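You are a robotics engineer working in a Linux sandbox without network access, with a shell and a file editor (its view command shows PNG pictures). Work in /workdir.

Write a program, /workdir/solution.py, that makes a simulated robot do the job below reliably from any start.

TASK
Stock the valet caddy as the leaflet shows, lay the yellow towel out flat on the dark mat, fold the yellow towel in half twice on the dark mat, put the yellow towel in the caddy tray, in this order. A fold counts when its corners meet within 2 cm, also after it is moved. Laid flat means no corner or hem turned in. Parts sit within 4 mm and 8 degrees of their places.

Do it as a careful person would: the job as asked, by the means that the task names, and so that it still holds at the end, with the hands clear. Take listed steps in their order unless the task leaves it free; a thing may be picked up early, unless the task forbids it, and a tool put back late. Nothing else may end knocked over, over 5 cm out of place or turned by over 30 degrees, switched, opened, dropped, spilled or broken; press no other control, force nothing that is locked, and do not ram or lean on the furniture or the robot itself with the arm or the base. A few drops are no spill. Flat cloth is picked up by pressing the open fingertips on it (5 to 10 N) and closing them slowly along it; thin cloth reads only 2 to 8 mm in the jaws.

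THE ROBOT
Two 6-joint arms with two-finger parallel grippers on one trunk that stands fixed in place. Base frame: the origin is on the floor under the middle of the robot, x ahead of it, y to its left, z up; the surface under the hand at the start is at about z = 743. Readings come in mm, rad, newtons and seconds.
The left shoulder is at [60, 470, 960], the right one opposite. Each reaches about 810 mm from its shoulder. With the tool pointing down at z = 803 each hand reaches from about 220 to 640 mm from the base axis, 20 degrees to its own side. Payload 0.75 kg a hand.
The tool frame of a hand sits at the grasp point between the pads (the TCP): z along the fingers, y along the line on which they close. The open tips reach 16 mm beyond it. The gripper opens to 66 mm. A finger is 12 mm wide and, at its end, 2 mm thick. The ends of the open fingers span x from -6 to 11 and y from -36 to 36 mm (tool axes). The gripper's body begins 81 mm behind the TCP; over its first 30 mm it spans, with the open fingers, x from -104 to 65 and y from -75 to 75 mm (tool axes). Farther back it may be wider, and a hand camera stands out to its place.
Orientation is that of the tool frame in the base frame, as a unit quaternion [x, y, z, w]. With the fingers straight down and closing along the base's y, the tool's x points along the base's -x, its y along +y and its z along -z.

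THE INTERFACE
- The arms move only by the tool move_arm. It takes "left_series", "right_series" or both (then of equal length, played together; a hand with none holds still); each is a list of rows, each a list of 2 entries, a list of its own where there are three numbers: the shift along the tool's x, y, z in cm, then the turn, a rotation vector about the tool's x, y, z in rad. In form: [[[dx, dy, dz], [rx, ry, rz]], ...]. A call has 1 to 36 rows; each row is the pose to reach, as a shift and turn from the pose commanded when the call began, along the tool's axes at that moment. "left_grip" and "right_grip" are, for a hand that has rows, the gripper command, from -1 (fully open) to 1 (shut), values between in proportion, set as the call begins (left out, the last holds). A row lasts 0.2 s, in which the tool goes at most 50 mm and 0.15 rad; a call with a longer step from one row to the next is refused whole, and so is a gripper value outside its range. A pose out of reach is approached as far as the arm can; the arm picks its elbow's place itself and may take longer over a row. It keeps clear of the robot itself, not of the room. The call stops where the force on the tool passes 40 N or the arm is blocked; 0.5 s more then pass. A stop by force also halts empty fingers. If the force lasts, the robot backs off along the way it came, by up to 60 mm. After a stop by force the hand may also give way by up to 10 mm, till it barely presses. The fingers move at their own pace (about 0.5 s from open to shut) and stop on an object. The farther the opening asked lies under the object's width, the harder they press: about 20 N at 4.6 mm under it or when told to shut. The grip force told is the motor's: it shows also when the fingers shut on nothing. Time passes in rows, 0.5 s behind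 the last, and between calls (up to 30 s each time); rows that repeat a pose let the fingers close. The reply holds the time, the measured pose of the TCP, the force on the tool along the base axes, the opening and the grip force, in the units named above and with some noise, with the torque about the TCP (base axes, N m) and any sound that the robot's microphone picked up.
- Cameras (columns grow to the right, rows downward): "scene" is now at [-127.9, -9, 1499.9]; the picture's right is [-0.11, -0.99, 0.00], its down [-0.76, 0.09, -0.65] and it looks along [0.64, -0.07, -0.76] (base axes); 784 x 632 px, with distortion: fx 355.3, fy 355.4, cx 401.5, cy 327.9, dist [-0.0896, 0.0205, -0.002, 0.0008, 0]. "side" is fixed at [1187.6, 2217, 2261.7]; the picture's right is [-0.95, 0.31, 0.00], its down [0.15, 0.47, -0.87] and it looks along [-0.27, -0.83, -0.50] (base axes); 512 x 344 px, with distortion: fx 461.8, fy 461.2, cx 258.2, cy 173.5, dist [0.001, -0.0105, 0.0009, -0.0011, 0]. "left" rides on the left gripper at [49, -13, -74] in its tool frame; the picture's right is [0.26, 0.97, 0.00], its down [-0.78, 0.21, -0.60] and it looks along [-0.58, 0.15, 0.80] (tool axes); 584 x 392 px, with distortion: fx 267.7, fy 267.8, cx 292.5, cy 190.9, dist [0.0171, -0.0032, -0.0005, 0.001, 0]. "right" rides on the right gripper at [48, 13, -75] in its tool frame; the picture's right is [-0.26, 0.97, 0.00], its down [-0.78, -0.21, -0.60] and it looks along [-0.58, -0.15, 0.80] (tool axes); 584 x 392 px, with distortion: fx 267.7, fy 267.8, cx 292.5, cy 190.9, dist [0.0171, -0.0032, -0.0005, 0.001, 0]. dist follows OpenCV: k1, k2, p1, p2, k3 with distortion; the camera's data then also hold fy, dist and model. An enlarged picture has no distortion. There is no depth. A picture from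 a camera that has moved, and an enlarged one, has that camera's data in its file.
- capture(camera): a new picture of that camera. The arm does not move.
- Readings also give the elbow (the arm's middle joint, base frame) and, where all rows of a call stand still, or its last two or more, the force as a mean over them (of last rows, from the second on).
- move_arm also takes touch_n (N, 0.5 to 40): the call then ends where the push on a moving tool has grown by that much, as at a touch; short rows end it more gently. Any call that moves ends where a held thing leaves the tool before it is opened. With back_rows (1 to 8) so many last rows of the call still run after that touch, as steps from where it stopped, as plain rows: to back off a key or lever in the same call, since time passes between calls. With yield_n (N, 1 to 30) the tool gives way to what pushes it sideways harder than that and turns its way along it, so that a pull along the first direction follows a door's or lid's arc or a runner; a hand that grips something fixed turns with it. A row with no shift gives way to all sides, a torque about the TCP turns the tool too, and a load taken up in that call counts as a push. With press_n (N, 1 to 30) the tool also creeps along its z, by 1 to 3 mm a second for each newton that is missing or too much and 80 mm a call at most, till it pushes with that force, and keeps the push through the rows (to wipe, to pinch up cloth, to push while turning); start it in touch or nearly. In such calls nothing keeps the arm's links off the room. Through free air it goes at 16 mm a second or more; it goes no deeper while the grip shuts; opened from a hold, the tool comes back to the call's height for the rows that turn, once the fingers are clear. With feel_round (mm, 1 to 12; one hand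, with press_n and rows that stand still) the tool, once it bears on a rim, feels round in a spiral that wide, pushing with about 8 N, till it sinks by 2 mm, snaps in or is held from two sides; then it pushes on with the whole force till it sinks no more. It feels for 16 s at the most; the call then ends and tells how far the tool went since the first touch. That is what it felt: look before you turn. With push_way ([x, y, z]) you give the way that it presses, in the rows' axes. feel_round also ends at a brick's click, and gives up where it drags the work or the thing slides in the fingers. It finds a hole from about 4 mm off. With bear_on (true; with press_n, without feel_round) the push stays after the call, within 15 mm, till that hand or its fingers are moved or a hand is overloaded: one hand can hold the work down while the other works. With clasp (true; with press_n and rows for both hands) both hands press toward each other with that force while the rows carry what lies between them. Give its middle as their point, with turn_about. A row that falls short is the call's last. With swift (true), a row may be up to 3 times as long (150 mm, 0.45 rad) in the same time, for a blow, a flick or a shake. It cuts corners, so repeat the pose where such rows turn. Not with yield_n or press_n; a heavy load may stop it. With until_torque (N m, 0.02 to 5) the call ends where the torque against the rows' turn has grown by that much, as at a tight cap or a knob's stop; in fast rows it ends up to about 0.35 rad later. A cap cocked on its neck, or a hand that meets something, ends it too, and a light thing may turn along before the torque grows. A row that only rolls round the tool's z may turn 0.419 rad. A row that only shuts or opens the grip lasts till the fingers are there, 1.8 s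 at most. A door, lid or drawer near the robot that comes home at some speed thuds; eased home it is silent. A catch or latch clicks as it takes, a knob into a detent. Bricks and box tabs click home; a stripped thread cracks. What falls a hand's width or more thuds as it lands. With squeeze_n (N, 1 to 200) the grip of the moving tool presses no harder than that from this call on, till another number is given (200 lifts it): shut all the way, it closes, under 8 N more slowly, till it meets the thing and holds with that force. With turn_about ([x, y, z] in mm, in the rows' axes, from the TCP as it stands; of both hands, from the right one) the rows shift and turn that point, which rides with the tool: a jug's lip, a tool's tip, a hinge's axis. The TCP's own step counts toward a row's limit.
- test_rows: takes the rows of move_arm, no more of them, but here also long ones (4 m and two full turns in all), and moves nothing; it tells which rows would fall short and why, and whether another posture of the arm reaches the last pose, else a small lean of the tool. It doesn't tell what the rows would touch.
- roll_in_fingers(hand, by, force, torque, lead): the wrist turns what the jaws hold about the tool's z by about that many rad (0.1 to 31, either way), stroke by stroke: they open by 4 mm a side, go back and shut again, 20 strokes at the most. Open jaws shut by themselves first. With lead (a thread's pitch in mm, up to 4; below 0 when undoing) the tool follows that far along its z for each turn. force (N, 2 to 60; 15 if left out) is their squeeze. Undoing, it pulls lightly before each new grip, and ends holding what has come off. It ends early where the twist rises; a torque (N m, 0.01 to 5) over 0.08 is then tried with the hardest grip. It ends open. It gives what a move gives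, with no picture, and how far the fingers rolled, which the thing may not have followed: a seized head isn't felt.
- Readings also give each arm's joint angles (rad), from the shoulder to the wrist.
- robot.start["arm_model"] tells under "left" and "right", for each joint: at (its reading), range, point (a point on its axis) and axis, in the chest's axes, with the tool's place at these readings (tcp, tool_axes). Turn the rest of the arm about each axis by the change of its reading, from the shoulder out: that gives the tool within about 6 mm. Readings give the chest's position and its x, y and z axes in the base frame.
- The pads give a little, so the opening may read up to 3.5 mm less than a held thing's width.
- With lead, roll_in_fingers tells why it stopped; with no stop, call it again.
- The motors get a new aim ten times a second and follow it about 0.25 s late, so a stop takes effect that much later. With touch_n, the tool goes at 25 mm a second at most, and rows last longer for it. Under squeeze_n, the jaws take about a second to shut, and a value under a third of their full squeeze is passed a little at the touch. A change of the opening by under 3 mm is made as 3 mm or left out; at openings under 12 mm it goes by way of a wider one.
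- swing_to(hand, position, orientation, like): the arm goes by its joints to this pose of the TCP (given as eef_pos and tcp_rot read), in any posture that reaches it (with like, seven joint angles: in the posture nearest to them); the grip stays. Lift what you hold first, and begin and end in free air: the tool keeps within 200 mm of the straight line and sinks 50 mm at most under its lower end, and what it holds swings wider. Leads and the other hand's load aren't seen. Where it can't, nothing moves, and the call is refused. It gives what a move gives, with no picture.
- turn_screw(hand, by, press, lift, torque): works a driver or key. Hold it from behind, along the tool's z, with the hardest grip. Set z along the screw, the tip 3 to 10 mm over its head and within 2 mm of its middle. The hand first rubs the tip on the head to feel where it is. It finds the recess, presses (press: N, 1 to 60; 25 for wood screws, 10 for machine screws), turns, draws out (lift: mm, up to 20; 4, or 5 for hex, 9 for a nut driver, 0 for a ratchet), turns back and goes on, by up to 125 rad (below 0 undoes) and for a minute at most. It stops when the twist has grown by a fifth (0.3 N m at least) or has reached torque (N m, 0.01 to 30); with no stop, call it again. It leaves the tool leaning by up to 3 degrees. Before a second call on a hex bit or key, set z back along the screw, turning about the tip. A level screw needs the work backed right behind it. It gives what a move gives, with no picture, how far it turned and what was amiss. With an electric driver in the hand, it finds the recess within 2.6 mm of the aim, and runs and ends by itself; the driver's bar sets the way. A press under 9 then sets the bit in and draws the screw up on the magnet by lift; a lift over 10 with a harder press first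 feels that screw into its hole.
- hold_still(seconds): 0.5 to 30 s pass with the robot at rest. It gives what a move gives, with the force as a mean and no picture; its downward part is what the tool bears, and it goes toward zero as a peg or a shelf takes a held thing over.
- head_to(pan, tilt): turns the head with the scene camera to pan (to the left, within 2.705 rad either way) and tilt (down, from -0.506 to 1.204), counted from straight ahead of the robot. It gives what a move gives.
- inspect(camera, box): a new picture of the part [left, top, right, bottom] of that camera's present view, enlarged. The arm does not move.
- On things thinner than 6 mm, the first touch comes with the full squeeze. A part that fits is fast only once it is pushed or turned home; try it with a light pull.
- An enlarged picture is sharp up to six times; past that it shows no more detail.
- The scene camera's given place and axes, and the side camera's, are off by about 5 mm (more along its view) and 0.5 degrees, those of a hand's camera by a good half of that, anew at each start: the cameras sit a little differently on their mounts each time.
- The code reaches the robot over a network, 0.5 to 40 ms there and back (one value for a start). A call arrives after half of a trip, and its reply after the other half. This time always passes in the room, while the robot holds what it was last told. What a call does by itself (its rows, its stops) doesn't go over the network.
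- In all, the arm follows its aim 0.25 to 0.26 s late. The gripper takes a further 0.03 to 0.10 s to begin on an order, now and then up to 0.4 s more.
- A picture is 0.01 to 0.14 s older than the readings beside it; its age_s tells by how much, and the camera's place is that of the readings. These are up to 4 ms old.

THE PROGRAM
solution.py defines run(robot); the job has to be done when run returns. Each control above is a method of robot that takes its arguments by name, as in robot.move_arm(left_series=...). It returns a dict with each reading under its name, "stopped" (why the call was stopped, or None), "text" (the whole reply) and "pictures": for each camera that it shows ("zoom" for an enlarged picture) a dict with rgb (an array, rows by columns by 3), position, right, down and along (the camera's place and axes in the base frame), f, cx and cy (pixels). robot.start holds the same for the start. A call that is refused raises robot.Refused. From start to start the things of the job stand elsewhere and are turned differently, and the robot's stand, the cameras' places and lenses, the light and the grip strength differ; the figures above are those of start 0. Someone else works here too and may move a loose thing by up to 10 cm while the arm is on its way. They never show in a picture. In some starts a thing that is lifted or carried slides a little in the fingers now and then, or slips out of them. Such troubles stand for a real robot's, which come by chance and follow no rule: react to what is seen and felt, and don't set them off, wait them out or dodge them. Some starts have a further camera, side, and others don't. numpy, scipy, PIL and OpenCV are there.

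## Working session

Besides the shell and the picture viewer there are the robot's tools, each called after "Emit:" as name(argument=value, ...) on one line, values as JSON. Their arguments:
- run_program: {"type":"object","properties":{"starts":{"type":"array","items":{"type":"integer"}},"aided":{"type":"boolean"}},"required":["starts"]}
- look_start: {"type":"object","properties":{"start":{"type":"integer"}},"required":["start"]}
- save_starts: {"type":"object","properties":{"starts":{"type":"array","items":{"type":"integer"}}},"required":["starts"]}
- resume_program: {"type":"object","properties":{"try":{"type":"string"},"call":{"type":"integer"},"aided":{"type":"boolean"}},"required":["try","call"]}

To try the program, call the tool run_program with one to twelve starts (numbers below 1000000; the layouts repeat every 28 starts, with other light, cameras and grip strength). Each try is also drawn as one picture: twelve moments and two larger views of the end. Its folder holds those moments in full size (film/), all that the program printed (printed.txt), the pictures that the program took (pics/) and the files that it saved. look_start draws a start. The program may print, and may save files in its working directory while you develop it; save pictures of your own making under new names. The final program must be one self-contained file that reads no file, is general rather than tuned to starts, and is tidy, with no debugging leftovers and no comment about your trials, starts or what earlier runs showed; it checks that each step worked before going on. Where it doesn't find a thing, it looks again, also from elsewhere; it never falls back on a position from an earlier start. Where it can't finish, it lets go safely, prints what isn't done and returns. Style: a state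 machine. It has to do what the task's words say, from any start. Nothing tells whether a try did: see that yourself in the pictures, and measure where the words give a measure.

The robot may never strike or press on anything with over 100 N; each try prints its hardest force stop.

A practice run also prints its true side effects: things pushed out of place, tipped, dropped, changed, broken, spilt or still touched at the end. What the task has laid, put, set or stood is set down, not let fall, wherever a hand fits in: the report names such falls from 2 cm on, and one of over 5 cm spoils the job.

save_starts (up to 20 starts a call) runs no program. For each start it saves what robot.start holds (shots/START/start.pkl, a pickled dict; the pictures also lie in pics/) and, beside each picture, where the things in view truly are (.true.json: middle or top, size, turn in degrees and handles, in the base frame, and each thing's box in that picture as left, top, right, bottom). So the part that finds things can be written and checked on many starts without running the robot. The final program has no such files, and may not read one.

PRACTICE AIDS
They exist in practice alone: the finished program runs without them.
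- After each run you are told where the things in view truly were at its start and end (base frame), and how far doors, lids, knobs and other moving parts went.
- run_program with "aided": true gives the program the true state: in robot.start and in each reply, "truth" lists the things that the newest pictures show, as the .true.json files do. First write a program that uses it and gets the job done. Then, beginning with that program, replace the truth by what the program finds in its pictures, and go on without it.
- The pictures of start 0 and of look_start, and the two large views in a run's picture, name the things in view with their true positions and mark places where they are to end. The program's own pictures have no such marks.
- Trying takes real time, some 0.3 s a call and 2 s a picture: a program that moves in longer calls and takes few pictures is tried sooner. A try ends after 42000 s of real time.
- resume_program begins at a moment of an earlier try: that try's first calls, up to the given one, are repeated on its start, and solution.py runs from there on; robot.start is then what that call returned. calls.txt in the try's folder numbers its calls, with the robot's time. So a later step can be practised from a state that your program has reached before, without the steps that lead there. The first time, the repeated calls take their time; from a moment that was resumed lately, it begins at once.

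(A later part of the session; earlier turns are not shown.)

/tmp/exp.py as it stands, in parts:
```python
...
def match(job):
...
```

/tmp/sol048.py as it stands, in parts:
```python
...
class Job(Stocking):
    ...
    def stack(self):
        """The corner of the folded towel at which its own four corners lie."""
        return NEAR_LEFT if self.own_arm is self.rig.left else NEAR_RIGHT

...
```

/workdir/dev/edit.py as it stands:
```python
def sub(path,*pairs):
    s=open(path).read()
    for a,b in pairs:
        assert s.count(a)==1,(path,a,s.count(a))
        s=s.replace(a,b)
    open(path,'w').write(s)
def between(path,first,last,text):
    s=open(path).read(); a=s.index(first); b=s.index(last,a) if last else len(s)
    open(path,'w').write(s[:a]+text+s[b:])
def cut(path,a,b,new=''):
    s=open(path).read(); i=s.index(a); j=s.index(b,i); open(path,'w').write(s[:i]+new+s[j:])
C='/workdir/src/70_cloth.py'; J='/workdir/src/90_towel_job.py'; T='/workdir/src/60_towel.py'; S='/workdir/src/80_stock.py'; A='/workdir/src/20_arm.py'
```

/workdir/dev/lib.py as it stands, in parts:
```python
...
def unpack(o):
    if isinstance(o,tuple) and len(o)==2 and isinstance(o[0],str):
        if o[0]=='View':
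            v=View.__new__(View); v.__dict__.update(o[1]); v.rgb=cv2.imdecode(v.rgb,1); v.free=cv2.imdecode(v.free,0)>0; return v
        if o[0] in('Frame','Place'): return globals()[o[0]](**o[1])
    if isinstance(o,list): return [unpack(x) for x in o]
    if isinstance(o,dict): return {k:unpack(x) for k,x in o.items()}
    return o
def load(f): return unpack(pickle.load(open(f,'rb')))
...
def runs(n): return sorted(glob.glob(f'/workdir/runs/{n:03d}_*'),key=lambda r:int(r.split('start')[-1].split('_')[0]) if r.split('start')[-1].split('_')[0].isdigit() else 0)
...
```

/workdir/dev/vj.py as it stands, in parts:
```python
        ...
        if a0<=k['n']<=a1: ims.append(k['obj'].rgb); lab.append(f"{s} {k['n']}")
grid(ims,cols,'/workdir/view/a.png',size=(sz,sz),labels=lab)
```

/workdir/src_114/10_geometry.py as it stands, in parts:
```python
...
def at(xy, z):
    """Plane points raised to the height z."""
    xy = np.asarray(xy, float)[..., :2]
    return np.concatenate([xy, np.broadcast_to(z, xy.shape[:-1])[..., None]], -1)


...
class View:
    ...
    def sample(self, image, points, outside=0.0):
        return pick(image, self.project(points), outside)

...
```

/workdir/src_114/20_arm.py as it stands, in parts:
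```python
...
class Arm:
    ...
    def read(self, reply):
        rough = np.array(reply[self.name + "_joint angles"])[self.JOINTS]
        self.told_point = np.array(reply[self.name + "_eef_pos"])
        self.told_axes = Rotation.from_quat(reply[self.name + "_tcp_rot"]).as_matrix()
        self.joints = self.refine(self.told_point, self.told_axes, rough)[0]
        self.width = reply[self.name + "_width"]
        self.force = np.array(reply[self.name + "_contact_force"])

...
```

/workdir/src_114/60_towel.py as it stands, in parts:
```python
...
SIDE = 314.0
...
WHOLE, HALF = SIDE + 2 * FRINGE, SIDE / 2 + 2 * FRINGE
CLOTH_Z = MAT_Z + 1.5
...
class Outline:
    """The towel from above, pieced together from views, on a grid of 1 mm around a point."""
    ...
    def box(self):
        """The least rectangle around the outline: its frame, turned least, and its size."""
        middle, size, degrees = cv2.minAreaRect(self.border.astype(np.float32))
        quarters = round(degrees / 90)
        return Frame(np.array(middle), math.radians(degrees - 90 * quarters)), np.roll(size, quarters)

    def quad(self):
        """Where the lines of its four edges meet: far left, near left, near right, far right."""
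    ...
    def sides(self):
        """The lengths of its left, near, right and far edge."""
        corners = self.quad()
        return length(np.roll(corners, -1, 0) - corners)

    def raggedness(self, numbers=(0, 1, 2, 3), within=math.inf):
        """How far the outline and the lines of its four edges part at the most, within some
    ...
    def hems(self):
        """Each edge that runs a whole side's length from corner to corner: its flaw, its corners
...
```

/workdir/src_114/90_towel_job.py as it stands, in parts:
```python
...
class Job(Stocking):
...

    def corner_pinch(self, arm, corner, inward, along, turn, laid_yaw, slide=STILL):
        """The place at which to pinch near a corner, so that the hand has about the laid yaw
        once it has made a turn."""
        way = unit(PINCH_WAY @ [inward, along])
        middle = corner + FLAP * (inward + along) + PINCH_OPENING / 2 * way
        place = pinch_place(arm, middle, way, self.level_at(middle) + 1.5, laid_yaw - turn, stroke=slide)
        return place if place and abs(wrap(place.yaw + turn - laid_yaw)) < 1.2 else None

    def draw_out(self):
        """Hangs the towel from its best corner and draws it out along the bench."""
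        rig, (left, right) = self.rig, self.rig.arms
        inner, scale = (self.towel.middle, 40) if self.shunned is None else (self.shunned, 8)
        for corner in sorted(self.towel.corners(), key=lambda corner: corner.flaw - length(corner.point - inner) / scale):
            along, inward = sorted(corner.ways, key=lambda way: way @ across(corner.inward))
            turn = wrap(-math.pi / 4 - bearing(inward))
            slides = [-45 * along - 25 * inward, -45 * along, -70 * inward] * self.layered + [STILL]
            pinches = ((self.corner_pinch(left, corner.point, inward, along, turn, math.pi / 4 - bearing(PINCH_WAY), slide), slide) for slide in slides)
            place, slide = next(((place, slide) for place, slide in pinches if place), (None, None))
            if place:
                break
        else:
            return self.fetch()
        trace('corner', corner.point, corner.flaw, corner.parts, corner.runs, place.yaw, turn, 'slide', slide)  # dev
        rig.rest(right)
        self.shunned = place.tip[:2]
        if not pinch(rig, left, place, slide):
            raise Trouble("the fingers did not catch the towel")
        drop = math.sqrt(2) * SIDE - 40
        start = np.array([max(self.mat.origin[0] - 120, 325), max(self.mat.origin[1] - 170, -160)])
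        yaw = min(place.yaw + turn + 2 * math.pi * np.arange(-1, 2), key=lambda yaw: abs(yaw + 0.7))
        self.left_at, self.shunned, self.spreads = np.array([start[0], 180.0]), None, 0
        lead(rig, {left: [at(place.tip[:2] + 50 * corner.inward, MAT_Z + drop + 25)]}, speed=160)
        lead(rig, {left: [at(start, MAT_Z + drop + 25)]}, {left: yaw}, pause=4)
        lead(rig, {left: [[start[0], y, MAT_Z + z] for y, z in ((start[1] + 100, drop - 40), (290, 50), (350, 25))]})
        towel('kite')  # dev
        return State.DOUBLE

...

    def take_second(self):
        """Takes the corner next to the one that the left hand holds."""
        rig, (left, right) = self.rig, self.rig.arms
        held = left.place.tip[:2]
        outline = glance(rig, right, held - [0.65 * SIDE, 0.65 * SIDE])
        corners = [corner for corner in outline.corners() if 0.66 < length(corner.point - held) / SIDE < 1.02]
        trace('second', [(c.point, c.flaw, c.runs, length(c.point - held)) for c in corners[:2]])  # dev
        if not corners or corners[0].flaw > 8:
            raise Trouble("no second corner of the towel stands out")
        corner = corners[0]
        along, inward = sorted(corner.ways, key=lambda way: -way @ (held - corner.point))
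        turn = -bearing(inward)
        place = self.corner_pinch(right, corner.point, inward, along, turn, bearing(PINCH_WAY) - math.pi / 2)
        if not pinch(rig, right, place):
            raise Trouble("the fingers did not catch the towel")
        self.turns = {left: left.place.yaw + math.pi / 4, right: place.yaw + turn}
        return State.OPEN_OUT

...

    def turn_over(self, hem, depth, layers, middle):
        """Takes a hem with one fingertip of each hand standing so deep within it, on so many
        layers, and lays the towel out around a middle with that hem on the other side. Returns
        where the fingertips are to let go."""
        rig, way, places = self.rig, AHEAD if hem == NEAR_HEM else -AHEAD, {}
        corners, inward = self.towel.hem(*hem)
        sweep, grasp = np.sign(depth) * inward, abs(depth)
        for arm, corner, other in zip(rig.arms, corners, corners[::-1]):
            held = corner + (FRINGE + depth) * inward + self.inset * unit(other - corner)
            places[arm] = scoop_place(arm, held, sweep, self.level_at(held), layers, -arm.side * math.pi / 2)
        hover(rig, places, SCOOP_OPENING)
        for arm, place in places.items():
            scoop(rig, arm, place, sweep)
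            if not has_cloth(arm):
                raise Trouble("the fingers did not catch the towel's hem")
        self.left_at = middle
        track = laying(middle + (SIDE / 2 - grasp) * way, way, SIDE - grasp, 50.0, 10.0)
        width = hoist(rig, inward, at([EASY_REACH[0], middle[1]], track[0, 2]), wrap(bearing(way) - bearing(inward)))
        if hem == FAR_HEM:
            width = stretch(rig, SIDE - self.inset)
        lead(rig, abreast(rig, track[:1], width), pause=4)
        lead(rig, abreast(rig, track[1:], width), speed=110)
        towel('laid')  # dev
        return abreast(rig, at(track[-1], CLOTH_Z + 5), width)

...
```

```bash
cd /workdir; ls -lt exp | head -40 | awk '{print $5,$8,$9}' | tr '\n' ';'; echo; for d in src_081 src_089 src_094 src_110; do echo "== $d"; grep -n -A22 "def spread" $d/90*.py | cut -d- -f2- | cut -c1-170; done
```

```text
  ;6640 04:50 full.py;4396 02:46 res.py;344 02:46 x7.py;665 00:32 x.py;7361 00:32 x_105.py;8875 23:03 x_old.py;1283 13:37 x8.py;717 13:31 x4.py;261 13:10 x6.py;305 12:57 x5.py;652 12:13 x3.py;778 11:59 x2.py;761 11:09 x1.py;1712 07:20 p1.py;3250 03:00 t2.py;1327 00:19 t1.py;774 22:57 s8.py;2204 22:57 cm.py;2941 22:06 s6.py;1579 21:58 s7.py;939 21:38 s5.py;753 21:21 s4.py;2596 21:09 s3.py;1066 20:51 s2.py;80 20:27 tw.py;735 19:05 s1.py;4395 14:15 c2.py;488 14:15 stock.py;1738 13:57 c1.py;1671 13:57 cl.py;213 13:43 e5.py;473 13:25 e4.py;635 13:20 e3.py;5603 13:04 e2.py;5029 13:04 e2b.py;574 13:04 base.py;2086 12:53 e1.py;
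== src_081
207:    def spread(self):
        """Lifts the towel by its best hem and lays it out anew."""
        rig, (places, inward, way) = self.rig, self.best_hem()
        self.spreads += 1
        trace('VARIANT spread', np.round(inward))  # dev
        for arm in rig.arms:
            rig.rest(arm)
        for arm, place in places.items():
            if not pinch(rig, arm, place):
                raise Trouble("the fingers did not catch the towel")
        middle = self.free_near(OPENING_SPOT) if way[0] > 0 and self.mat_is_far else self.on_mat_near(EASY_REACH)
        hoist(rig, inward, at([EASY_REACH[0], middle[1]], MAT_Z + SIDE - 25), wrap(bearing(-way) - bearing(inward)))
        self.lay_out(middle, way)
        return State.FIND_TOWEL

    def hem_places(self, holds, layers):
        """For each hand its corner and the place at which to scoop the hem up; and the way inward."""
        corners, inward = self.towel.hem(*(hold.corner for hold in holds.values()))
        places = {}
        for (arm, hold), corner, other in zip(holds.items(), corners, corners[::-1]):
            held = corner + (FRINGE + HEM_GRASP) * inward + hold.inset * unit(other - corner)
            places[arm] = scoop_place(arm, held, inward, self.level_at(held), layers, hold.yaw, hold.tilt)
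        return dict(zip(holds, corners)), places, inward
== src_089
196:    def spread(self):
        """Lifts the towel by its near hem and lays it out anew on the mat."""
        rig, middle = self.rig, self.on_mat_near(EASY_REACH)
        self.spreads += 1
        inward, _ = self.take_hem(FACING_IN, 1, HEM_INSET)
        track = laying(middle - (SIDE / 2 - HEM_GRASP) * AHEAD, -AHEAD, SIDE - HEM_GRASP, 50.0, 10.0)
        track[:, 0] = track[:, 0].clip(max=640)
        self.left_at = middle
        hoist(rig, inward, at([EASY_REACH[0], middle[1]], track[0, 2]), -bearing(inward))
        width = stretch(rig, SIDE - HEM_INSET)
        lead(rig, abreast(rig, track[:1], width), pause=4)
        lead(rig, abreast(rig, track[1:], width), speed=110)
        towel('laid3')  # dev
        let_lie(rig, {arm: -AHEAD for arm in rig.arms})
        return State.SMOOTH_OUT

    def smooth_out(self):
        """Strokes the two corners flat by which the towel has been laid."""
        if self.seek_towel().measures(WHOLE, 40, 20, 45):
            towel('unsmoothed')  # dev
            self.smooth_corners([NEAR_LEFT, NEAR_RIGHT], 1)
        return State.FIND_TOWEL

== src_094
207:    def spread(self):
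        """Lifts the towel by its near hem and lays it out anew on the mat; turned over unless it
        was flat, so that what was tucked under comes to lie on top."""
        rig, middle = self.rig, self.on_mat_near(EASY_REACH)
        self.spreads += 1
        inward, _ = self.take_hem(FACING_IN, 1, 18.0 + min(self.towel.raggedness((NEAR_LEFT, NEAR_RIGHT), 60), 30))
        self.laid, self.irons = -1 if self.towel.is_flat() else 1, 0
        if self.laid > 0:
            middle[1] = max(middle[1], EASY_REACH[1] - 70)
        self.left_at, way = middle, self.laid * AHEAD
        trace('VARIANT laid', self.laid)  # dev
        track = laying(middle + (SIDE / 2 - HEM_GRASP + 9) * way, way, SIDE - HEM_GRASP, 50.0, 10.0)
        hoist(rig, inward, at([EASY_REACH[0], middle[1]], track[0, 2]), -bearing(inward))
        width = stretch(rig, SIDE - HEM_INSET)
        lead(rig, abreast(rig, track[:1], width), pause=4)
        lead(rig, abreast(rig, track[1:], width), speed=110)
        towel('laid3')  # dev
        let_lie(rig, dict.fromkeys(rig.arms, way), 16.0)
        return State.FIND_TOWEL

    def smooth_corners(self, numbers, layers):
        """Strokes some corners of the towel's outline flat, each with the nearer hand."""
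        rig, corners = self.rig, self.towel.quad()
== src_110
178:    def spread(self):
        """Lifts the towel by a hem and lays it out anew, turned over, so that what was tucked under
        comes to lie on top. A far mat is reached only by laying toward the robot."""
        rig, hem, places = self.rig, self.hem_to_take(), {}
        way = AHEAD if hem == NEAR_HEM else -AHEAD
        self.spreads += 1
        corners, inward = self.towel.hem(*hem)
        inset = 55.0
        if self.spreads == 1 and VARIANT(self) % 2: inset = 22.0 + min(self.towel.raggedness(hem, 60) / 2, 20)  # dev
        trace('VARIANT inset', inset); trace('VARIANT laid', way[0])  # dev
        for arm, corner, other in zip(rig.arms, corners, corners[::-1]):
            held = corner + (FRINGE + HEM_GRASP) * inward + inset * unit(other - corner)
            places[arm] = scoop_place(arm, held, inward, self.level_at(held), 1, math.pi / 2)
            rig.rest(arm)
        hover(rig, places, SCOOP_OPENING)
        for arm, place in places.items():
            scoop(rig, arm, place, inward, 1)
        self.left_at = middle = EASY_REACH if hem == NEAR_HEM and self.mat_is_far() else self.on_mat_near(EASY_REACH)
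        track = laying(middle + (SIDE / 2 - HEM_GRASP) * way, way, SIDE - HEM_GRASP, 50.0, 10.0)
        width = hoist(rig, inward, at([EASY_REACH[0], middle[1]], track[0, 2]), wrap(bearing(way) - bearing(inward)))
        lead(rig, abreast(rig, track[:1], width), pause=4)
        lead(rig, abreast(rig, track[1:], width), speed=110)
        unroll(rig, abreast(rig, at(track[-1], CLOTH_Z + 5), width), way)
```

```bash
cd /workdir; cat > dev/fl.py <<'E'
"""features of scans of nearly flat towels -> /tmp/fl.pkl"""
from lib import *
out=[]
for r in sys.argv[2:]:
  for d in runs(r):
    st={}
    for l in open(d+'/log.txt'):
        m=re.match(r'\[(\d+) .*TOWEL scan (\[\[.*?\]\]) open (\S+) top (\S+)',l)
        if m: st[int(m[1])]=(np.array(eval(m[2])),float(m[3]),float(m[4]),last)
        m=re.search(r'== (\w+)',l)
        if m and m[1]!='FIND_TOWEL': last=m[1]
    for f in sorted(glob.glob(d+'/dbg/*_scan.pkl')):
        raw=pickle.load(open(f,'rb')); s=st.get(raw['n']+1)
        if not s or s[1]<.9: continue
        k=unpack(raw); o=Outline(k['obj'],k['around'])
        try: out.append(dict(f=f,name=d.split('start')[1]+':%d'%raw['n'],c=s[0],open=s[1],top=s[2],last=s[3],ex=o.sides()-WHOLE,rag=o.raggedness(),area=o.area/SIDE**2,hems=sorted(h[0] for h in o.hems()),quad=o.quad(),border=o.border,yaw=o.box()[0].yaw))
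        except Trouble: pass
pickle.dump(out,open(sys.argv[1],'wb'))
E
cd dev; grep -n "def runs" -A3 lib.py; (python3 fl.py /tmp/fl1.pkl 113 & python3 fl.py /tmp/fl2.pkl 114 110; wait); python3 - <<'E'
import pickle,numpy as np
D=pickle.load(open('/tmp/fl1.pkl','rb'))+pickle.load(open('/tmp/fl2.pkl','rb')); print(len(D))
for d in sorted(D,key=lambda d:-d['area']):
    if d['area']<.985 and d['open']<.96: continue
    c=d['c']; q=d['quad']; miss=np.linalg.norm(q[:,None]-c[None,:,:2],axis=-1).min(1)
    ok=d['ex'].min()>-13 and d['ex'].max()<10 and d['rag']<12.5 and d['area']>.995 and sum(h<6 for h in d['hems'])==4
    print(d['name'],d['last'][0],'%.2f'%d['open'],'a%.3f'%d['area'],'ex%d'%d['ex'].min(),'r%d'%d['rag'],'h%.0f'%(d['hems']+[99]*4)[3],'m%d'%miss.max(),'z%d'%(c[:,2].max()-744),'t%d'%(d['top']-744),'OK'*int(ok),end=' | ')
E
```

```text
25:def runs(n): return sorted(glob.glob(f'/workdir/runs/{n:03d}_*'),key=lambda r:int(r.split('start')[-1].split('_')[0]) if r.split('start')[-1].split('_')[0].isdigit() else 0)
26-class FakeRobot:
27-    def __init__(s,st): s.start=stTraceback (most recent call last):
Traceback (most recent call last):
  File "/workdir/dev/fl.py", line 5, in <module>
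    for d in runs(r):
             ~~~~^^^
  File "/workdir/dev/lib.py", line 25, in runs
    def runs(n): return sorted(glob.glob(f'/workdir/runs/{n:03d}_*'),key=lambda r:int(r.split('start')[-1].split('_')[0]) if r.split('start')[-1].split('_')[0].isdigit() else 0)
                                                         ^^^^^^^
ValueError: Unknown format code 'd' for object of type 'str'
  File "/workdir/dev/fl.py", line 5, in <module>
    for d in runs(r):
             ~~~~^^^
  File "/workdir/dev/lib.py", line 25, in runs
    def runs(n): return sorted(glob.glob(f'/workdir/runs/{n:03d}_*'),key=lambda r:int(r.split('start')[-1].split('_')[0]) if r.split('start')[-1].split('_')[0].isdigit() else 0)
                                                         ^^^^^^^
ValueError: Unknown format code 'd' for object of type 'str'
Traceback (most recent call last):
  File "<stdin>", line 2, in <module>
FileNotFoundError: [Errno 2] No such file or directory: '/tmp/fl1.pkl'
```

```bash
cd /workdir/dev; sed -i 's/runs(r)/runs(int(r))/' fl.py; (python3 fl.py /tmp/fl1.pkl 113 & python3 fl.py /tmp/fl2.pkl 114 110; wait); python3 - <<'E'
import pickle,numpy as np
D=pickle.load(open('/tmp/fl1.pkl','rb'))+pickle.load(open('/tmp/fl2.pkl','rb')); print(len(D))
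for d in sorted(D,key=lambda d:-d['area']):
    if d['area']<.995 and d['open']<.97: continue
    c=d['c']; q=d['quad']; miss=np.linalg.norm(q[:,None]-c[None,:,:2],axis=-1).min(1)
    ok=d['ex'].min()>-13 and d['ex'].max()<10 and d['rag']<12.5 and d['area']>.995 and sum(h<6 for h in d['hems'])==4
    print(d['name'],d['last'][0],'%d'%(100*d['open']+.1),'a%d'%(1000*d['area']),'e%d'%d['ex'].min(),'r%d'%d['rag'],'h%.0f'%(d['hems']+[99]*4)[3],'m%d'%miss.max(),'z%d'%(c[:,2].max()-744),'OK'*int(ok),end='|')
E
```

```text
250
309:730 T 100 a1044 e-3 r9 h6 m19 z17 |287:448 O 98 a1042 e-2 r5 h2 m9 z6 OK|292:729 T 100 a1042 e-3 r7 h3 m10 z7 OK|309:654 T 99 a1037 e-3 r9 h7 m19 z15 |291:523 S 99 a1035 e-9 r11 h7 m18 z15 |291:1194 S 99 a1035 e-7 r9 h4 m16 z10 OK|291:658 S 98 a1034 e-7 r7 h6 m11 z13 OK|309:622 S 100 a1034 e-2 r10 h5 m20 z14 OK|271:449 O 99 a1032 e-5 r5 h3 m9 z11 OK|309:582 T 98 a1029 e-8 r6 h6 m14 z15 OK|291:912 S 99 a1029 e-3 r10 h6 m18 z17 OK|292:445 O 100 a1028 e-12 r7 h4 m12 z3 OK|303:638 T 98 a1028 e-3 r11 h4 m8 z10 OK|294:1100 O 98 a1027 e-14 r9 h5 m24 z9 |285:665 T 98 a1027 e-3 r6 h5 m7 z12 OK|302:904 S 98 a1027 e-9 r8 h5 m19 z14 OK|309:692 S 98 a1026 e-10 r7 h6 m17 z17 |294:1202 S 98 a1026 e-9 r9 h4 m17 z9 OK|298:1229 T 98 a1026 e-10 r6 h6 m16 z8 OK|294:458 O 98 a1026 e-6 r5 h3 m11 z3 OK|294:1224 T 99 a1026 e-8 r7 h3 m11 z9 OK|302:560 S 98 a1024 e-12 r7 h5 m8 z12 OK|302:598 T 98 a1024 e-4 r8 h6 m13 z13 OK|291:944 T 99 a1024 e-6 r11 h5 m17 z19 OK|298:437 O 99 a1024 e-10 r4 h3 m9 z5 OK|271:835 O 98 a1023 e-6 r9 h3 m13 z6 OK|309:756 D 98 a1023 e-5 r14 h7 m19 z16 |292:1170 S 99 a1023 e-8 r11 h5 m23 z3 OK|291:545 T 98 a1022 e-8 r11 h6 m16 z14 |283:1157 T 97 a1021 e-4 r18 h99 m26 z10 |302:945 T 98 a1020 e-9 r16 h7 m13 z12 |288:617 T 98 a1019 e-9 r11 h6 m10 z15 |300:651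 T 98 a1019 e-9 r6 h4 m19 z2 OK|287:996 S 98 a1018 e-8 r8 h5 m17 z9 OK|288:697 T 98 a1017 e-8 r11 h5 m15 z15 OK|309:550 S 98 a1017 e-13 r7 h5 m14 z11 |332:532 O 98 a1017 e-16 r14 h99 m19 z3 |294:1345 T 97 a1016 e-6 r12 h5 m14 z14 OK|287:923 T 98 a1016 e-12 r12 h4 m17 z8 |292:1194 T 99 a1015 e-8 r13 h4 m20 z4 |291:1216 T 97 a1014 e-8 r10 h5 m15 z10 OK|258:646 S 97 a1014 e-11 r8 h8 m9 z14 |298:854 T 98 a1013 e-11 r8 h5 m14 z10 OK|274:624 S 96 a1013 e-9 r16 h7 m23 z15 |298:1187 S 98 a1012 e-13 r8 h5 m20 z8 |283:649 S 98 a1011 e-9 r17 h99 m16 z16 |294:894 T 97 a1010 e-8 r25 h9 m34 z26 |274:645 D 96 a1010 e-10 r16 h7 m23 z15 |254:446 O 98 a1010 e-13 r11 h7 m17 z10 |262:680 S 96 a1010 e-12 r9 h7 m7 z15 |291:1082 O 97 a1009 e-14 r8 h4 m8 z7 |262:586 S 97 a1009 e-19 r14 h6 m12 z15 |287:897 S 97 a1009 e-14 r9 h5 m13 z9 |285:560 S 98 a1009 e-8 r7 h6 m11 z10 |300:1333 T 96 a1009 e-10 r9 h5 m17 z14 OK|291:585 S 96 a1009 e-24 r19 h8 m27 z12 |258:560 S 96 a1007 e-13 r8 h7 m7 z12 |291:874 T 96 a1007 e-17 r12 h6 m17 z11 |300:1055 T 98 a1006 e-9 r7 h5 m15 z8 OK|283:1046 S 96 a1006 e-18 r12 h10 m16 z13 |274:540 S 96 a1006 e-9 r18 h15 m31 z26 |299:444 O 97 a1005 e-17 r5 h4 m11 z9 |291:703 T 96 a1004 e-12 r12 h6 m14 z11 |262:506 O 96 a1004 e-15 r13 h7 m17 z6 |291:1156 T 95 a1004 e-22 r17 h99 m23 z9 |258:472 O 96 a1004 e-16 r14 h5 m18 z5 |254:977 S 96 a1003 e-23 r18 h7 m16 z17 |288:576 S 96 a1003 e-14 r6 h6 m12 z12 |283:1078 T 96 a1003 e-9 r19 h99 m26 z13 |298:817 S 96 a1002 e-14 r8 h7 m10 z13 |253:952 S 95 a1002 e-17 r12 h99 m26 z25 |283:533 S 95 a1001 e-9 r18 h9 m37 z14 |253:706 S 96 a1001 e-17 r8 h7 m14 z16 |324:457 O 96 a1001 e-10 r41 h99 m61 z12 |255:623 S 96 a1000 e-15 r16 h6 m17 z11 |288:657 S 97 a1000 e-16 r6 h6 m12 z12 |257:920 S 96 a999 e-14 r10 h4 m7 z7 |312:553 O 95 a999 e-17 r13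 h6 m17 z14 |257:880 S 96 a999 e-15 r5 h10 m11 z14 |285:489 S 96 a999 e-16 r10 h9 m11 z14 |285:586 T 97 a999 e-11 r9 h8 m12 z10 |299:1188 T 95 a998 e-13 r16 h8 m13 z15 |265:610 S 97 a998 e-19 r7 h5 m7 z3 |255:973 S 96 a998 e-15 r8 h8 m10 z16 |302:987 S 95 a998 e-23 r17 h7 m20 z19 |294:972 S 96 a997 e-23 r14 h7 m26 z19 |255:709 S 97 a997 e-16 r17 h8 m22 z24 |288:1155 S 95 a996 e-18 r13 h8 m17 z13 |253:912 S 96 a996 e-14 r13 h7 m16 z16 |300:1185 O 96 a996 e-25 r12 h6 m18 z13 |318:715 O 95 a996 e-17 r16 h9 m24 z9 |287:956 S 97 a995 e-13 r12 h4 m21 z8 |299:847 T 96 a995 e-16 r10 h8 m21 z13 |321:601 O 94 a995 e-28 r37 h99 m50 z0 |300:1297 S 97 a992 e-17 r5 h6 m16 z8 |
```

```bash
cd /workdir/dev; cat > /tmp/v.py <<'E'
import sys; sys.path.insert(0,'/workdir/dev')
from lib import *
D={d['name']:d for f in ('/tmp/fl1.pkl','/tmp/fl2.pkl') for d in pickle.load(open(f,'rb'))}
ims=[]
for n in sys.argv[1:]:
    d=D[n]; k=load(d['f']); c=d['c']; m=c[:,:2].mean(0); v=k['obj'][0]; S=380
    g=np.stack(np.meshgrid(np.linspace(190,-190,S),np.linspace(190,-190,S),indexing='ij'),-1)+m
    im=v.sample(v.rgb,at(g,CLOTH_Z)).clip(0,255).astype(np.uint8).copy(); cv2.putText(im,f"{n} {d['last'][0]} {d['open']}",(100,190),0,.55,(0,0,0),1); ims.append(im)
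cv2.imwrite('/workdir/view/a.png',np.vstack([np.hstack(ims[i:i+4]) for i in range(0,len(ims),4)])[...,::-1])
E
python3 /tmp/v.py 309:730 291:1194 309:622 302:904 292:1170 300:651 288:697 294:1100 287:448 292:445 299:444 291:1082
```

```text
(no output)
```

View /workdir/view/a.png

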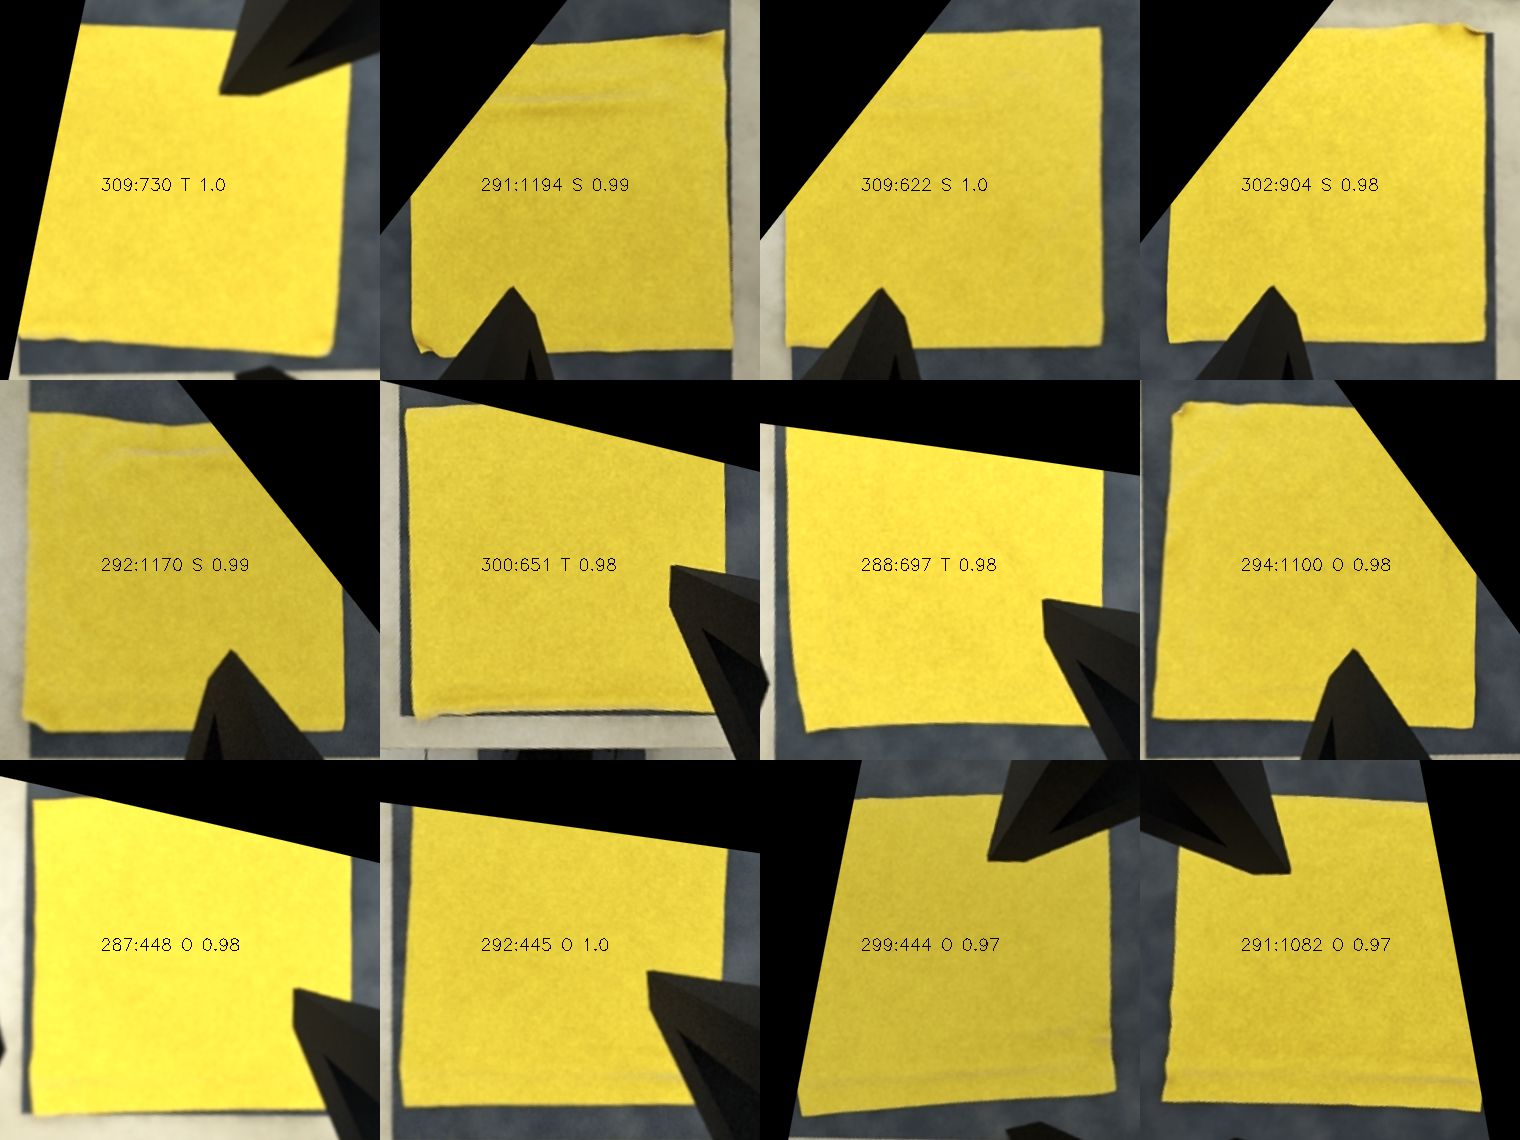

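```bash
cd /workdir; cat > dev/dr.py <<'E'
"""dr.py RUN: drags: asked, finger, top corner pressed/after, others"""
import sys,re,glob,numpy as np
f=lambda d:'('+','.join('%d'%x for x in np.round(d))+')'
for d in sorted(glob.glob(f'/workdir/runs/{sys.argv[1]}_*')):
    c=None; rs=[]; pend=None
    for l in open(d+'/log.txt'):
        m=re.search(r'  drag (\S+) (\S+)',l)
        if m: ask=np.array(eval(m[1])); rs.append(ask-np.array(eval(m[2])))
        m=re.search(r'TOWEL (\S+) (\[\[.*?\]\])',l)
        if not m: continue
        n=np.array(eval(m[2]))
        if pend is not None:
            k=np.argsort(-np.linalg.norm((n-c)[:,:2],axis=1))
            print(d[-3:],'ask',f(ask),'finger',*[f(r) for r in rs],'| top',f((pend-c)[k[0]]),'after',f((n-c)[k[0]]),'z',n[k[0],2]-744,'| next',f((n-c)[k[1]])); pend=None; rs=[]
        if m[1]=='dragged': pend=n
        else: c=n
E
python3 dev/dr.py 114; grep -n -B12 -A25 "TROUBLE" runs/114_start314/log.txt | head -60 | cut -c1-170
```

```text
309 ask (-12,32) finger (-6,31) (-8,31) | top (-14,28,3) after (-20,35,0) z 0.0 | next (2,1,-2)
309 ask (18,0) finger (16,5) | top (19,8,3) after (20,9,0) z 9.0 | next (0,0,0)
309 ask (14,-6) finger (16,-10) | top (19,-10,0) after (20,-11,0) z 0.0 | next (-7,6,0)
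309 ask (2,-18) finger (5,-18) | top (9,-16,2) after (3,-12,4) z 13.0 | next (-1,0,1)
309 ask (-12,9) finger (-2,0) (-13,9) | top (-6,6,5) after (-19,11,0) z 0.0 | next (1,0,-1)
312 ask (0,-10) finger (-2,-4) (-2,-7) (-1,-10) | top (3,-10,4) after (6,-15,-3) z 9.0 | next (0,-1,1)
312 ask (0,10) finger (5,8) | top (6,8,2) after (4,8,3) z 12.0 | next (0,1,-1)
312 ask (-14,-9) finger (-4,-2) (-14,-10) | top (-18,-4,-6) after (-23,-4,-9) z 6.0 | next (3,3,0)
312 ask (18,0) finger (17,-4) | top (11,-1,3) after (12,-1,2) z 8.0 | next (1,0,0)
318 ask (-20,-28) finger (-18,-25) (-20,-28) | top (-17,-33,14) after (-17,-38,16) z 30.0 | next (1,1,0)
318 ask (28,-14) finger (26,-13) | top (21,-23,7) after (16,-23,3) z 5.0 | next (-4,1,2)
318 ask (-1,14) finger (4,11) (-1,18) | top (7,11,-7) after (9,11,-9) z 21.0 | next (3,0,1)
318 ask (6,14) finger (7,13) | top (5,13,4) after (6,18,4) z 9.0 | next (0,0,0)
318 ask (-10,0) finger (-5,-2) (-8,-2) | top (-2,0,1) after (-3,2,0) z 21.0 | next (0,1,0)
332 ask (0,38) finger (5,39) | top (4,30,0) after (4,30,0) z 0.0 | next (0,1,0)
332 ask (-8,-13) finger (-5,-10) (-8,-15) | top (-8,-3,13) after (-6,-12,6) z 19.0 | next (2,-4,-1)
332 ask (-7,-13) finger (-1,-11) (-5,-15) | top (-5,-5,9) after (-5,-10,10) z 29.0 | next (-5,-5,7)
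99-[150 240s 272r] == HAND_OVER
100-[150 240s 272r] SAVED job
101-[151 243s 275r]   grip gap 41.33 pitch 0.00 roll -0.00
102-[153 245s 277r] red seen 0.78 [-3.0,0.0] [1.17,-0.42,0.0]
103-[154 246s 278r]   settle [-0.25,0.58] -0.13 1.60
104-[155 250s 281r]   settle [0.19,1.99] 3.17 2.78
105-[156 252s 282r]   settle [-0.52,-0.49] 1.08 3.17
106-[157 253s 283r]   shut 39.40 [0.7,-0.4,67.1] [-1.7,2.7,-1000.0]
107-[159 254s 286r]   held [-0.86,-1.25,0.13,0.58] 0 0.41
108-[159 254s 286r]   grip gap 46.58 pitch 0.00 roll -0.00
109-[159 254s 286r]   carry at 848.00
110-[162 263s 296r]    ! move_arm stopped in row 6 (left hand): the held thing left the tool; the commanded pose is now the measured one
111:[162 263s 296r] TROUBLE a part is not in the fingers
112-[162 263s 296r] == FIND_CADDY
113-[162 263s 296r] SAVED job
114-[164 266s 299r] caddy 0.63 [463.9,-397.7]
115-[166 268s 302r] caddy contrast 0.44
116-[167 272s 305r] == FIND_PARTS
117-[167 272s 305r] SAVED job
118-[175 281s 315r] parts [red,[265.0,154.4],0.24] [black,[295.0,331.4],0.83] [white,[250.0,454.4],0.81] [green,[250.0,289.4],0.68] [purple,[328.0,418.4],0.79]
119-[183 294s 329r] parts [red,[271.0,115.4],0.45] [black,[298.0,331.4],0.88] [white,[250.0,457.4],0.74] [green,[250.0,289.4],0.74] [purple,[331.0,418.4],0.77]
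120-[192 309s 345r] parts [red,[271.0,115.4],0.45] [black,[298.0,331.4],0.88] [white,[250.0,457.4],0.74] [green,[250.0,289.4],0.74] [purple,[331.0,418.4],0.77]
121-[192 309s 345r] == NEXT_PART
122-[192 309s 345r] SAVED job
123-[192 309s 345r] == HAND_OVER
124-[192 309s 345r] SAVED job
125-[193 314s 350r]   grip gap 36.33 pitch 0.00 roll -0.00
126-[195 318s 353r] red seen 0.85 [-9.0,-3.0] None
127:[195 318s 353r] TROUBLE the wheel cleaner bottle is not where it was
128-[195 318s 353r] == FIND_CADDY
129-[195 318s 353r] SAVED job
130-[197 321s 357r] caddy 0.63 [463.9,-395.6]
131-[199 324s 359r] caddy contrast 0.44
132-[200 327s 362r] == FIND_PARTS
133-[200 327s 362r] SAVED job
134-[208 339s 375r] parts [red,[283.0,139.4],0.55] [black,[298.0,331.4],0.82] [white,[250.0,454.4],0.78] [green,[250.0,289.4],0.67] [purple,[331.0,415.4],0.77]
135-[216 352s 388r] parts [red,[283.0,133.4],0.39] [black,[298.0,331.4],0.87] [white,[253.0,454.4],0.72] [green,[250.0,289.4],0.73] [purple,[331.0,415.4],0.78]
136-[225 368s 406r] parts [red,[280.0,43.4],0.45] [black,[298.0,331.4],0.87] [white,[253.0,454.4],0.72] [green,[250.0,289.4],0.73] [purple,[331.0,415.4],0.78]
137-[225 368s 406r] == NEXT_PART
138-[225 368s 406r] SAVED job
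139-[225 368s 406r] == SEAT_PART
140-[225 368s 406r] SAVED job
141-[225 368s 406r]   grip gap 26.84 pitch 0.00 roll 1.43
142-[225 368s 406r]   grip gap 45.00 pitch 0.00 roll -0.00
143-[227 378s 414r] red seen 0.86 [-12.0,6.0] [0.45,-2.52,0.0]
144-[228 379s 415r]   settle [-1.37,-0.42] 5.70 10.23
145-[229 384s 419r]   settle [1.79,0.74] -5.11 9.29
146-[230 386s 420r]   shut 0.00 [-2.5,-2.0,59.9] [12.5,3.2,-999.9]
147:[231 387s 421r] TROUBLE a part is not in the fingers
148-[231 387s 421r] == FIND_CADDY
149-[231 387s 421r] SAVED job
150-[233 391s 426r] caddy 0.67 [463.7,-395.5]
151-[235 394s 428r] caddy contrast 0.44
152-[236 398s 431r] == FIND_PARTS
153-[236 398s 431r] SAVED job
154-[244 413s 446r] parts [red,[289.0,196.4],0.00] [black,[295.0,331.4],0.84] [white,[250.0,454.4],0.79] [green,[250.0,292.4],0.67] [purple,[331.0,415.4],0.78]
155-[252 433s 466r] parts [red,[274.0,115.4],0.45] [black,[298.0,331.4],0.85] [white,[250.0,454.4],0.79] [green,[250.0,286.4],0.69] [purple,[331.0,415.4],0.78]
156-[261 452s 486r] parts [red,[283.0,37.4],0.48] [black,[298.0,331.4],0.85] [white,[250.0,454.4],0.77] [green,[250.0,292.4],0.68] [purple,[331.0,415.4],0.76]
157-[261 452s 486r] == NEXT_PART
158-[261 452s 486r] SAVED job
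```

```bash
cd /workdir; python3 - <<'E'
import sys; sys.path.insert(0,'dev')
from edit import *
old=open('src_113/90_towel_job.py').read()
def part(a,b): return old[old.index(a):old.index(b)]
print(part("    def corner_pinch","    def draw_out")); print(part("    def take_second","    def turn_over"))
E
cat dev/x.sh dev/r.sh exp/x7.py; cat dev/mkres.py 2>/dev/null | head -40
```

```text
    def corner_pinch(self, arm, corner, inward, along, turn, laid_yaw, slide=STILL):
        """The place at which to pinch near a corner, so that the hand has about the laid yaw
        once it has made a turn."""
        middle = beside_corner(corner, inward, along)
        return pinch_place(arm, middle, inward, self.level_at(middle) + 1.5, laid_yaw - turn, stroke=slide)


    def take_second(self):
        """Takes the corner next to the one that the left hand holds."""
        rig, (left, right) = self.rig, self.rig.arms
        held = left.place.tip[:2]
        outline = glance(rig, right, held - [0.65 * SIDE, 0.65 * SIDE])
        corners = [corner for corner in outline.corners() if 0.72 < length(corner.point - held) / SIDE < 1.06]
        trace('second', [(c.point, c.flaw, c.runs, length(c.point - held)) for c in corners[:2]])  # dev
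        if not corners or corners[0].flaw > 8:
            raise Trouble("no second corner of the towel stands out")
        corner = corners[0]
        along, inward = sorted(corner.ways, key=lambda way: -way @ (held - corner.point))
        turn = -bearing(inward)
        place, laid_yaw = self.corner_pinch(right, corner.point, inward, along, turn, math.pi / 2), left.place.yaw + math.pi / 4
        if length(corner.point - held) < 270:
            lead(rig, {left: [left.place.tip + 10 * UP]}, tilts={left: 0.5}, speed=10)
        if not pinch(rig, right, place):
            raise Trouble("the fingers did not catch the towel")
        self.turns = {left: laid_yaw, right: place.yaw + turn}
        return State.OPEN_OUT

    def open_out(self):
        """Lifts the towel by the two corners and lays it out toward the robot."""
        rig, middle = self.rig, self.on_mat_near(EASY_REACH)
        track = laying(middle - (SIDE / 2 - 54) * AHEAD, -AHEAD, SIDE - 60, 60.0, 22.0)
        top, width = track[0, 2], min(span(rig), SIDE - 2 * HEM_INSET - 20)
        way = unit((rig.left.place.tip - rig.right.place.tip)[:2])
        self.left_at = middle
        lead(rig, abreast(rig, [at(between_hands(rig) + 60 * AHEAD, top)], width, way))
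        lead(rig, abreast(rig, [at(middle, top)], width), self.turns)
        width = stretch(rig, SIDE - HEM_INSET)
        lead(rig, abreast(rig, track[:1], width), pause=4)
        lead(rig, abreast(rig, track[1:], width), speed=110)
        towel('laid2'); trace('span', span(rig), width)  # dev
        unpinch(rig, {arm: -AHEAD + 0.2 * arm.side * LEFTWARD for arm in rig.arms})
        return State.FIND_TOWEL


#!/bin/bash
# x.sh RUN CALL exp : builds a resumed experiment
cd /workdir/dev; python3 mkres.py $1:$2; cd ..; dev/b.sh res x $3; date
#!/bin/bash
cd /workdir; date +%T; dev/l.sh "${1:-TOWEL|ERR|FOLD}|CRASH|Trouble|Error" | sed 's/\.00\?\b//g' | cut -d' ' -f3- | cut -c1-170; cd dev; python3 vk.py ${2:-p} 4
Job.shot=lambda j: snap('p',at(j.left_at,760.),(190,190,20))
Job.knob=lambda j,name,layers=0: layers==0
def main(robot):
    job,rig,L,R=begin(robot); job.seek_towel(); Dev.jaws=True
    job.spread(); trace('ERR',job.find_towel()); job.shot()
    job.turn_back(); trace('ERR',job.find_towel()); job.shot()
    job.fold_once()
run=guarded(main)
"""mkres.py run:call ... -> exp/res.py, the calibration that resumed experiments need"""
from lib import *
import base64
out=[]
for a in sys.argv[1:]:
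    run,call=a.split(':'); r='/workdir/runs/'+run; d=pickle.load(open(r+'/job.pkl','rb'))
    off=d.get('first',0)
    rep=[c[3] for c in calls(r) if c[0]+off<=int(call) and 'left_eef_pos' in c[3]][-1]
    st={k:d['start'][k] for k in ('arm_model','chest position')}
    out.append(dict(key=np.r_[rep['left_eef_pos'],rep['right_eef_pos']],start=st,arms=d['arms'],mat=d['mat'],caddy=d['caddy'],call=int(call),name=a))
open('/workdir/exp/res.py','w').write('''
import base64 as _b
_RES=_pickle.loads(_b.b64decode(%r))
def resumed(robot,cls):
    s=robot.start; d=min(_RES,key=lambda d:length(d['key']-np.r_[s['left_eef_pos'],s['right_eef_pos']]))
    robot.start={**s,**d['start'],'pictures':{n:robot.capture(camera=n)['pictures'][n] for n in ('left','right')}}
    job=cls(robot); Dev.first=d['call']; job.resume_name=d['name']; trace('RESUMED',d['name'])
    for a,c in zip(job.rig.arms,d['arms']): a.offsets,a.mount,a.gains=c['offsets'],c['mount'],c['gains']
    job.mat=Frame(*d['mat']); job.caddy=Frame(*d['caddy']); save_job(job)
    return job
'''%base64.b64encode(pickle.dumps(out)))
```

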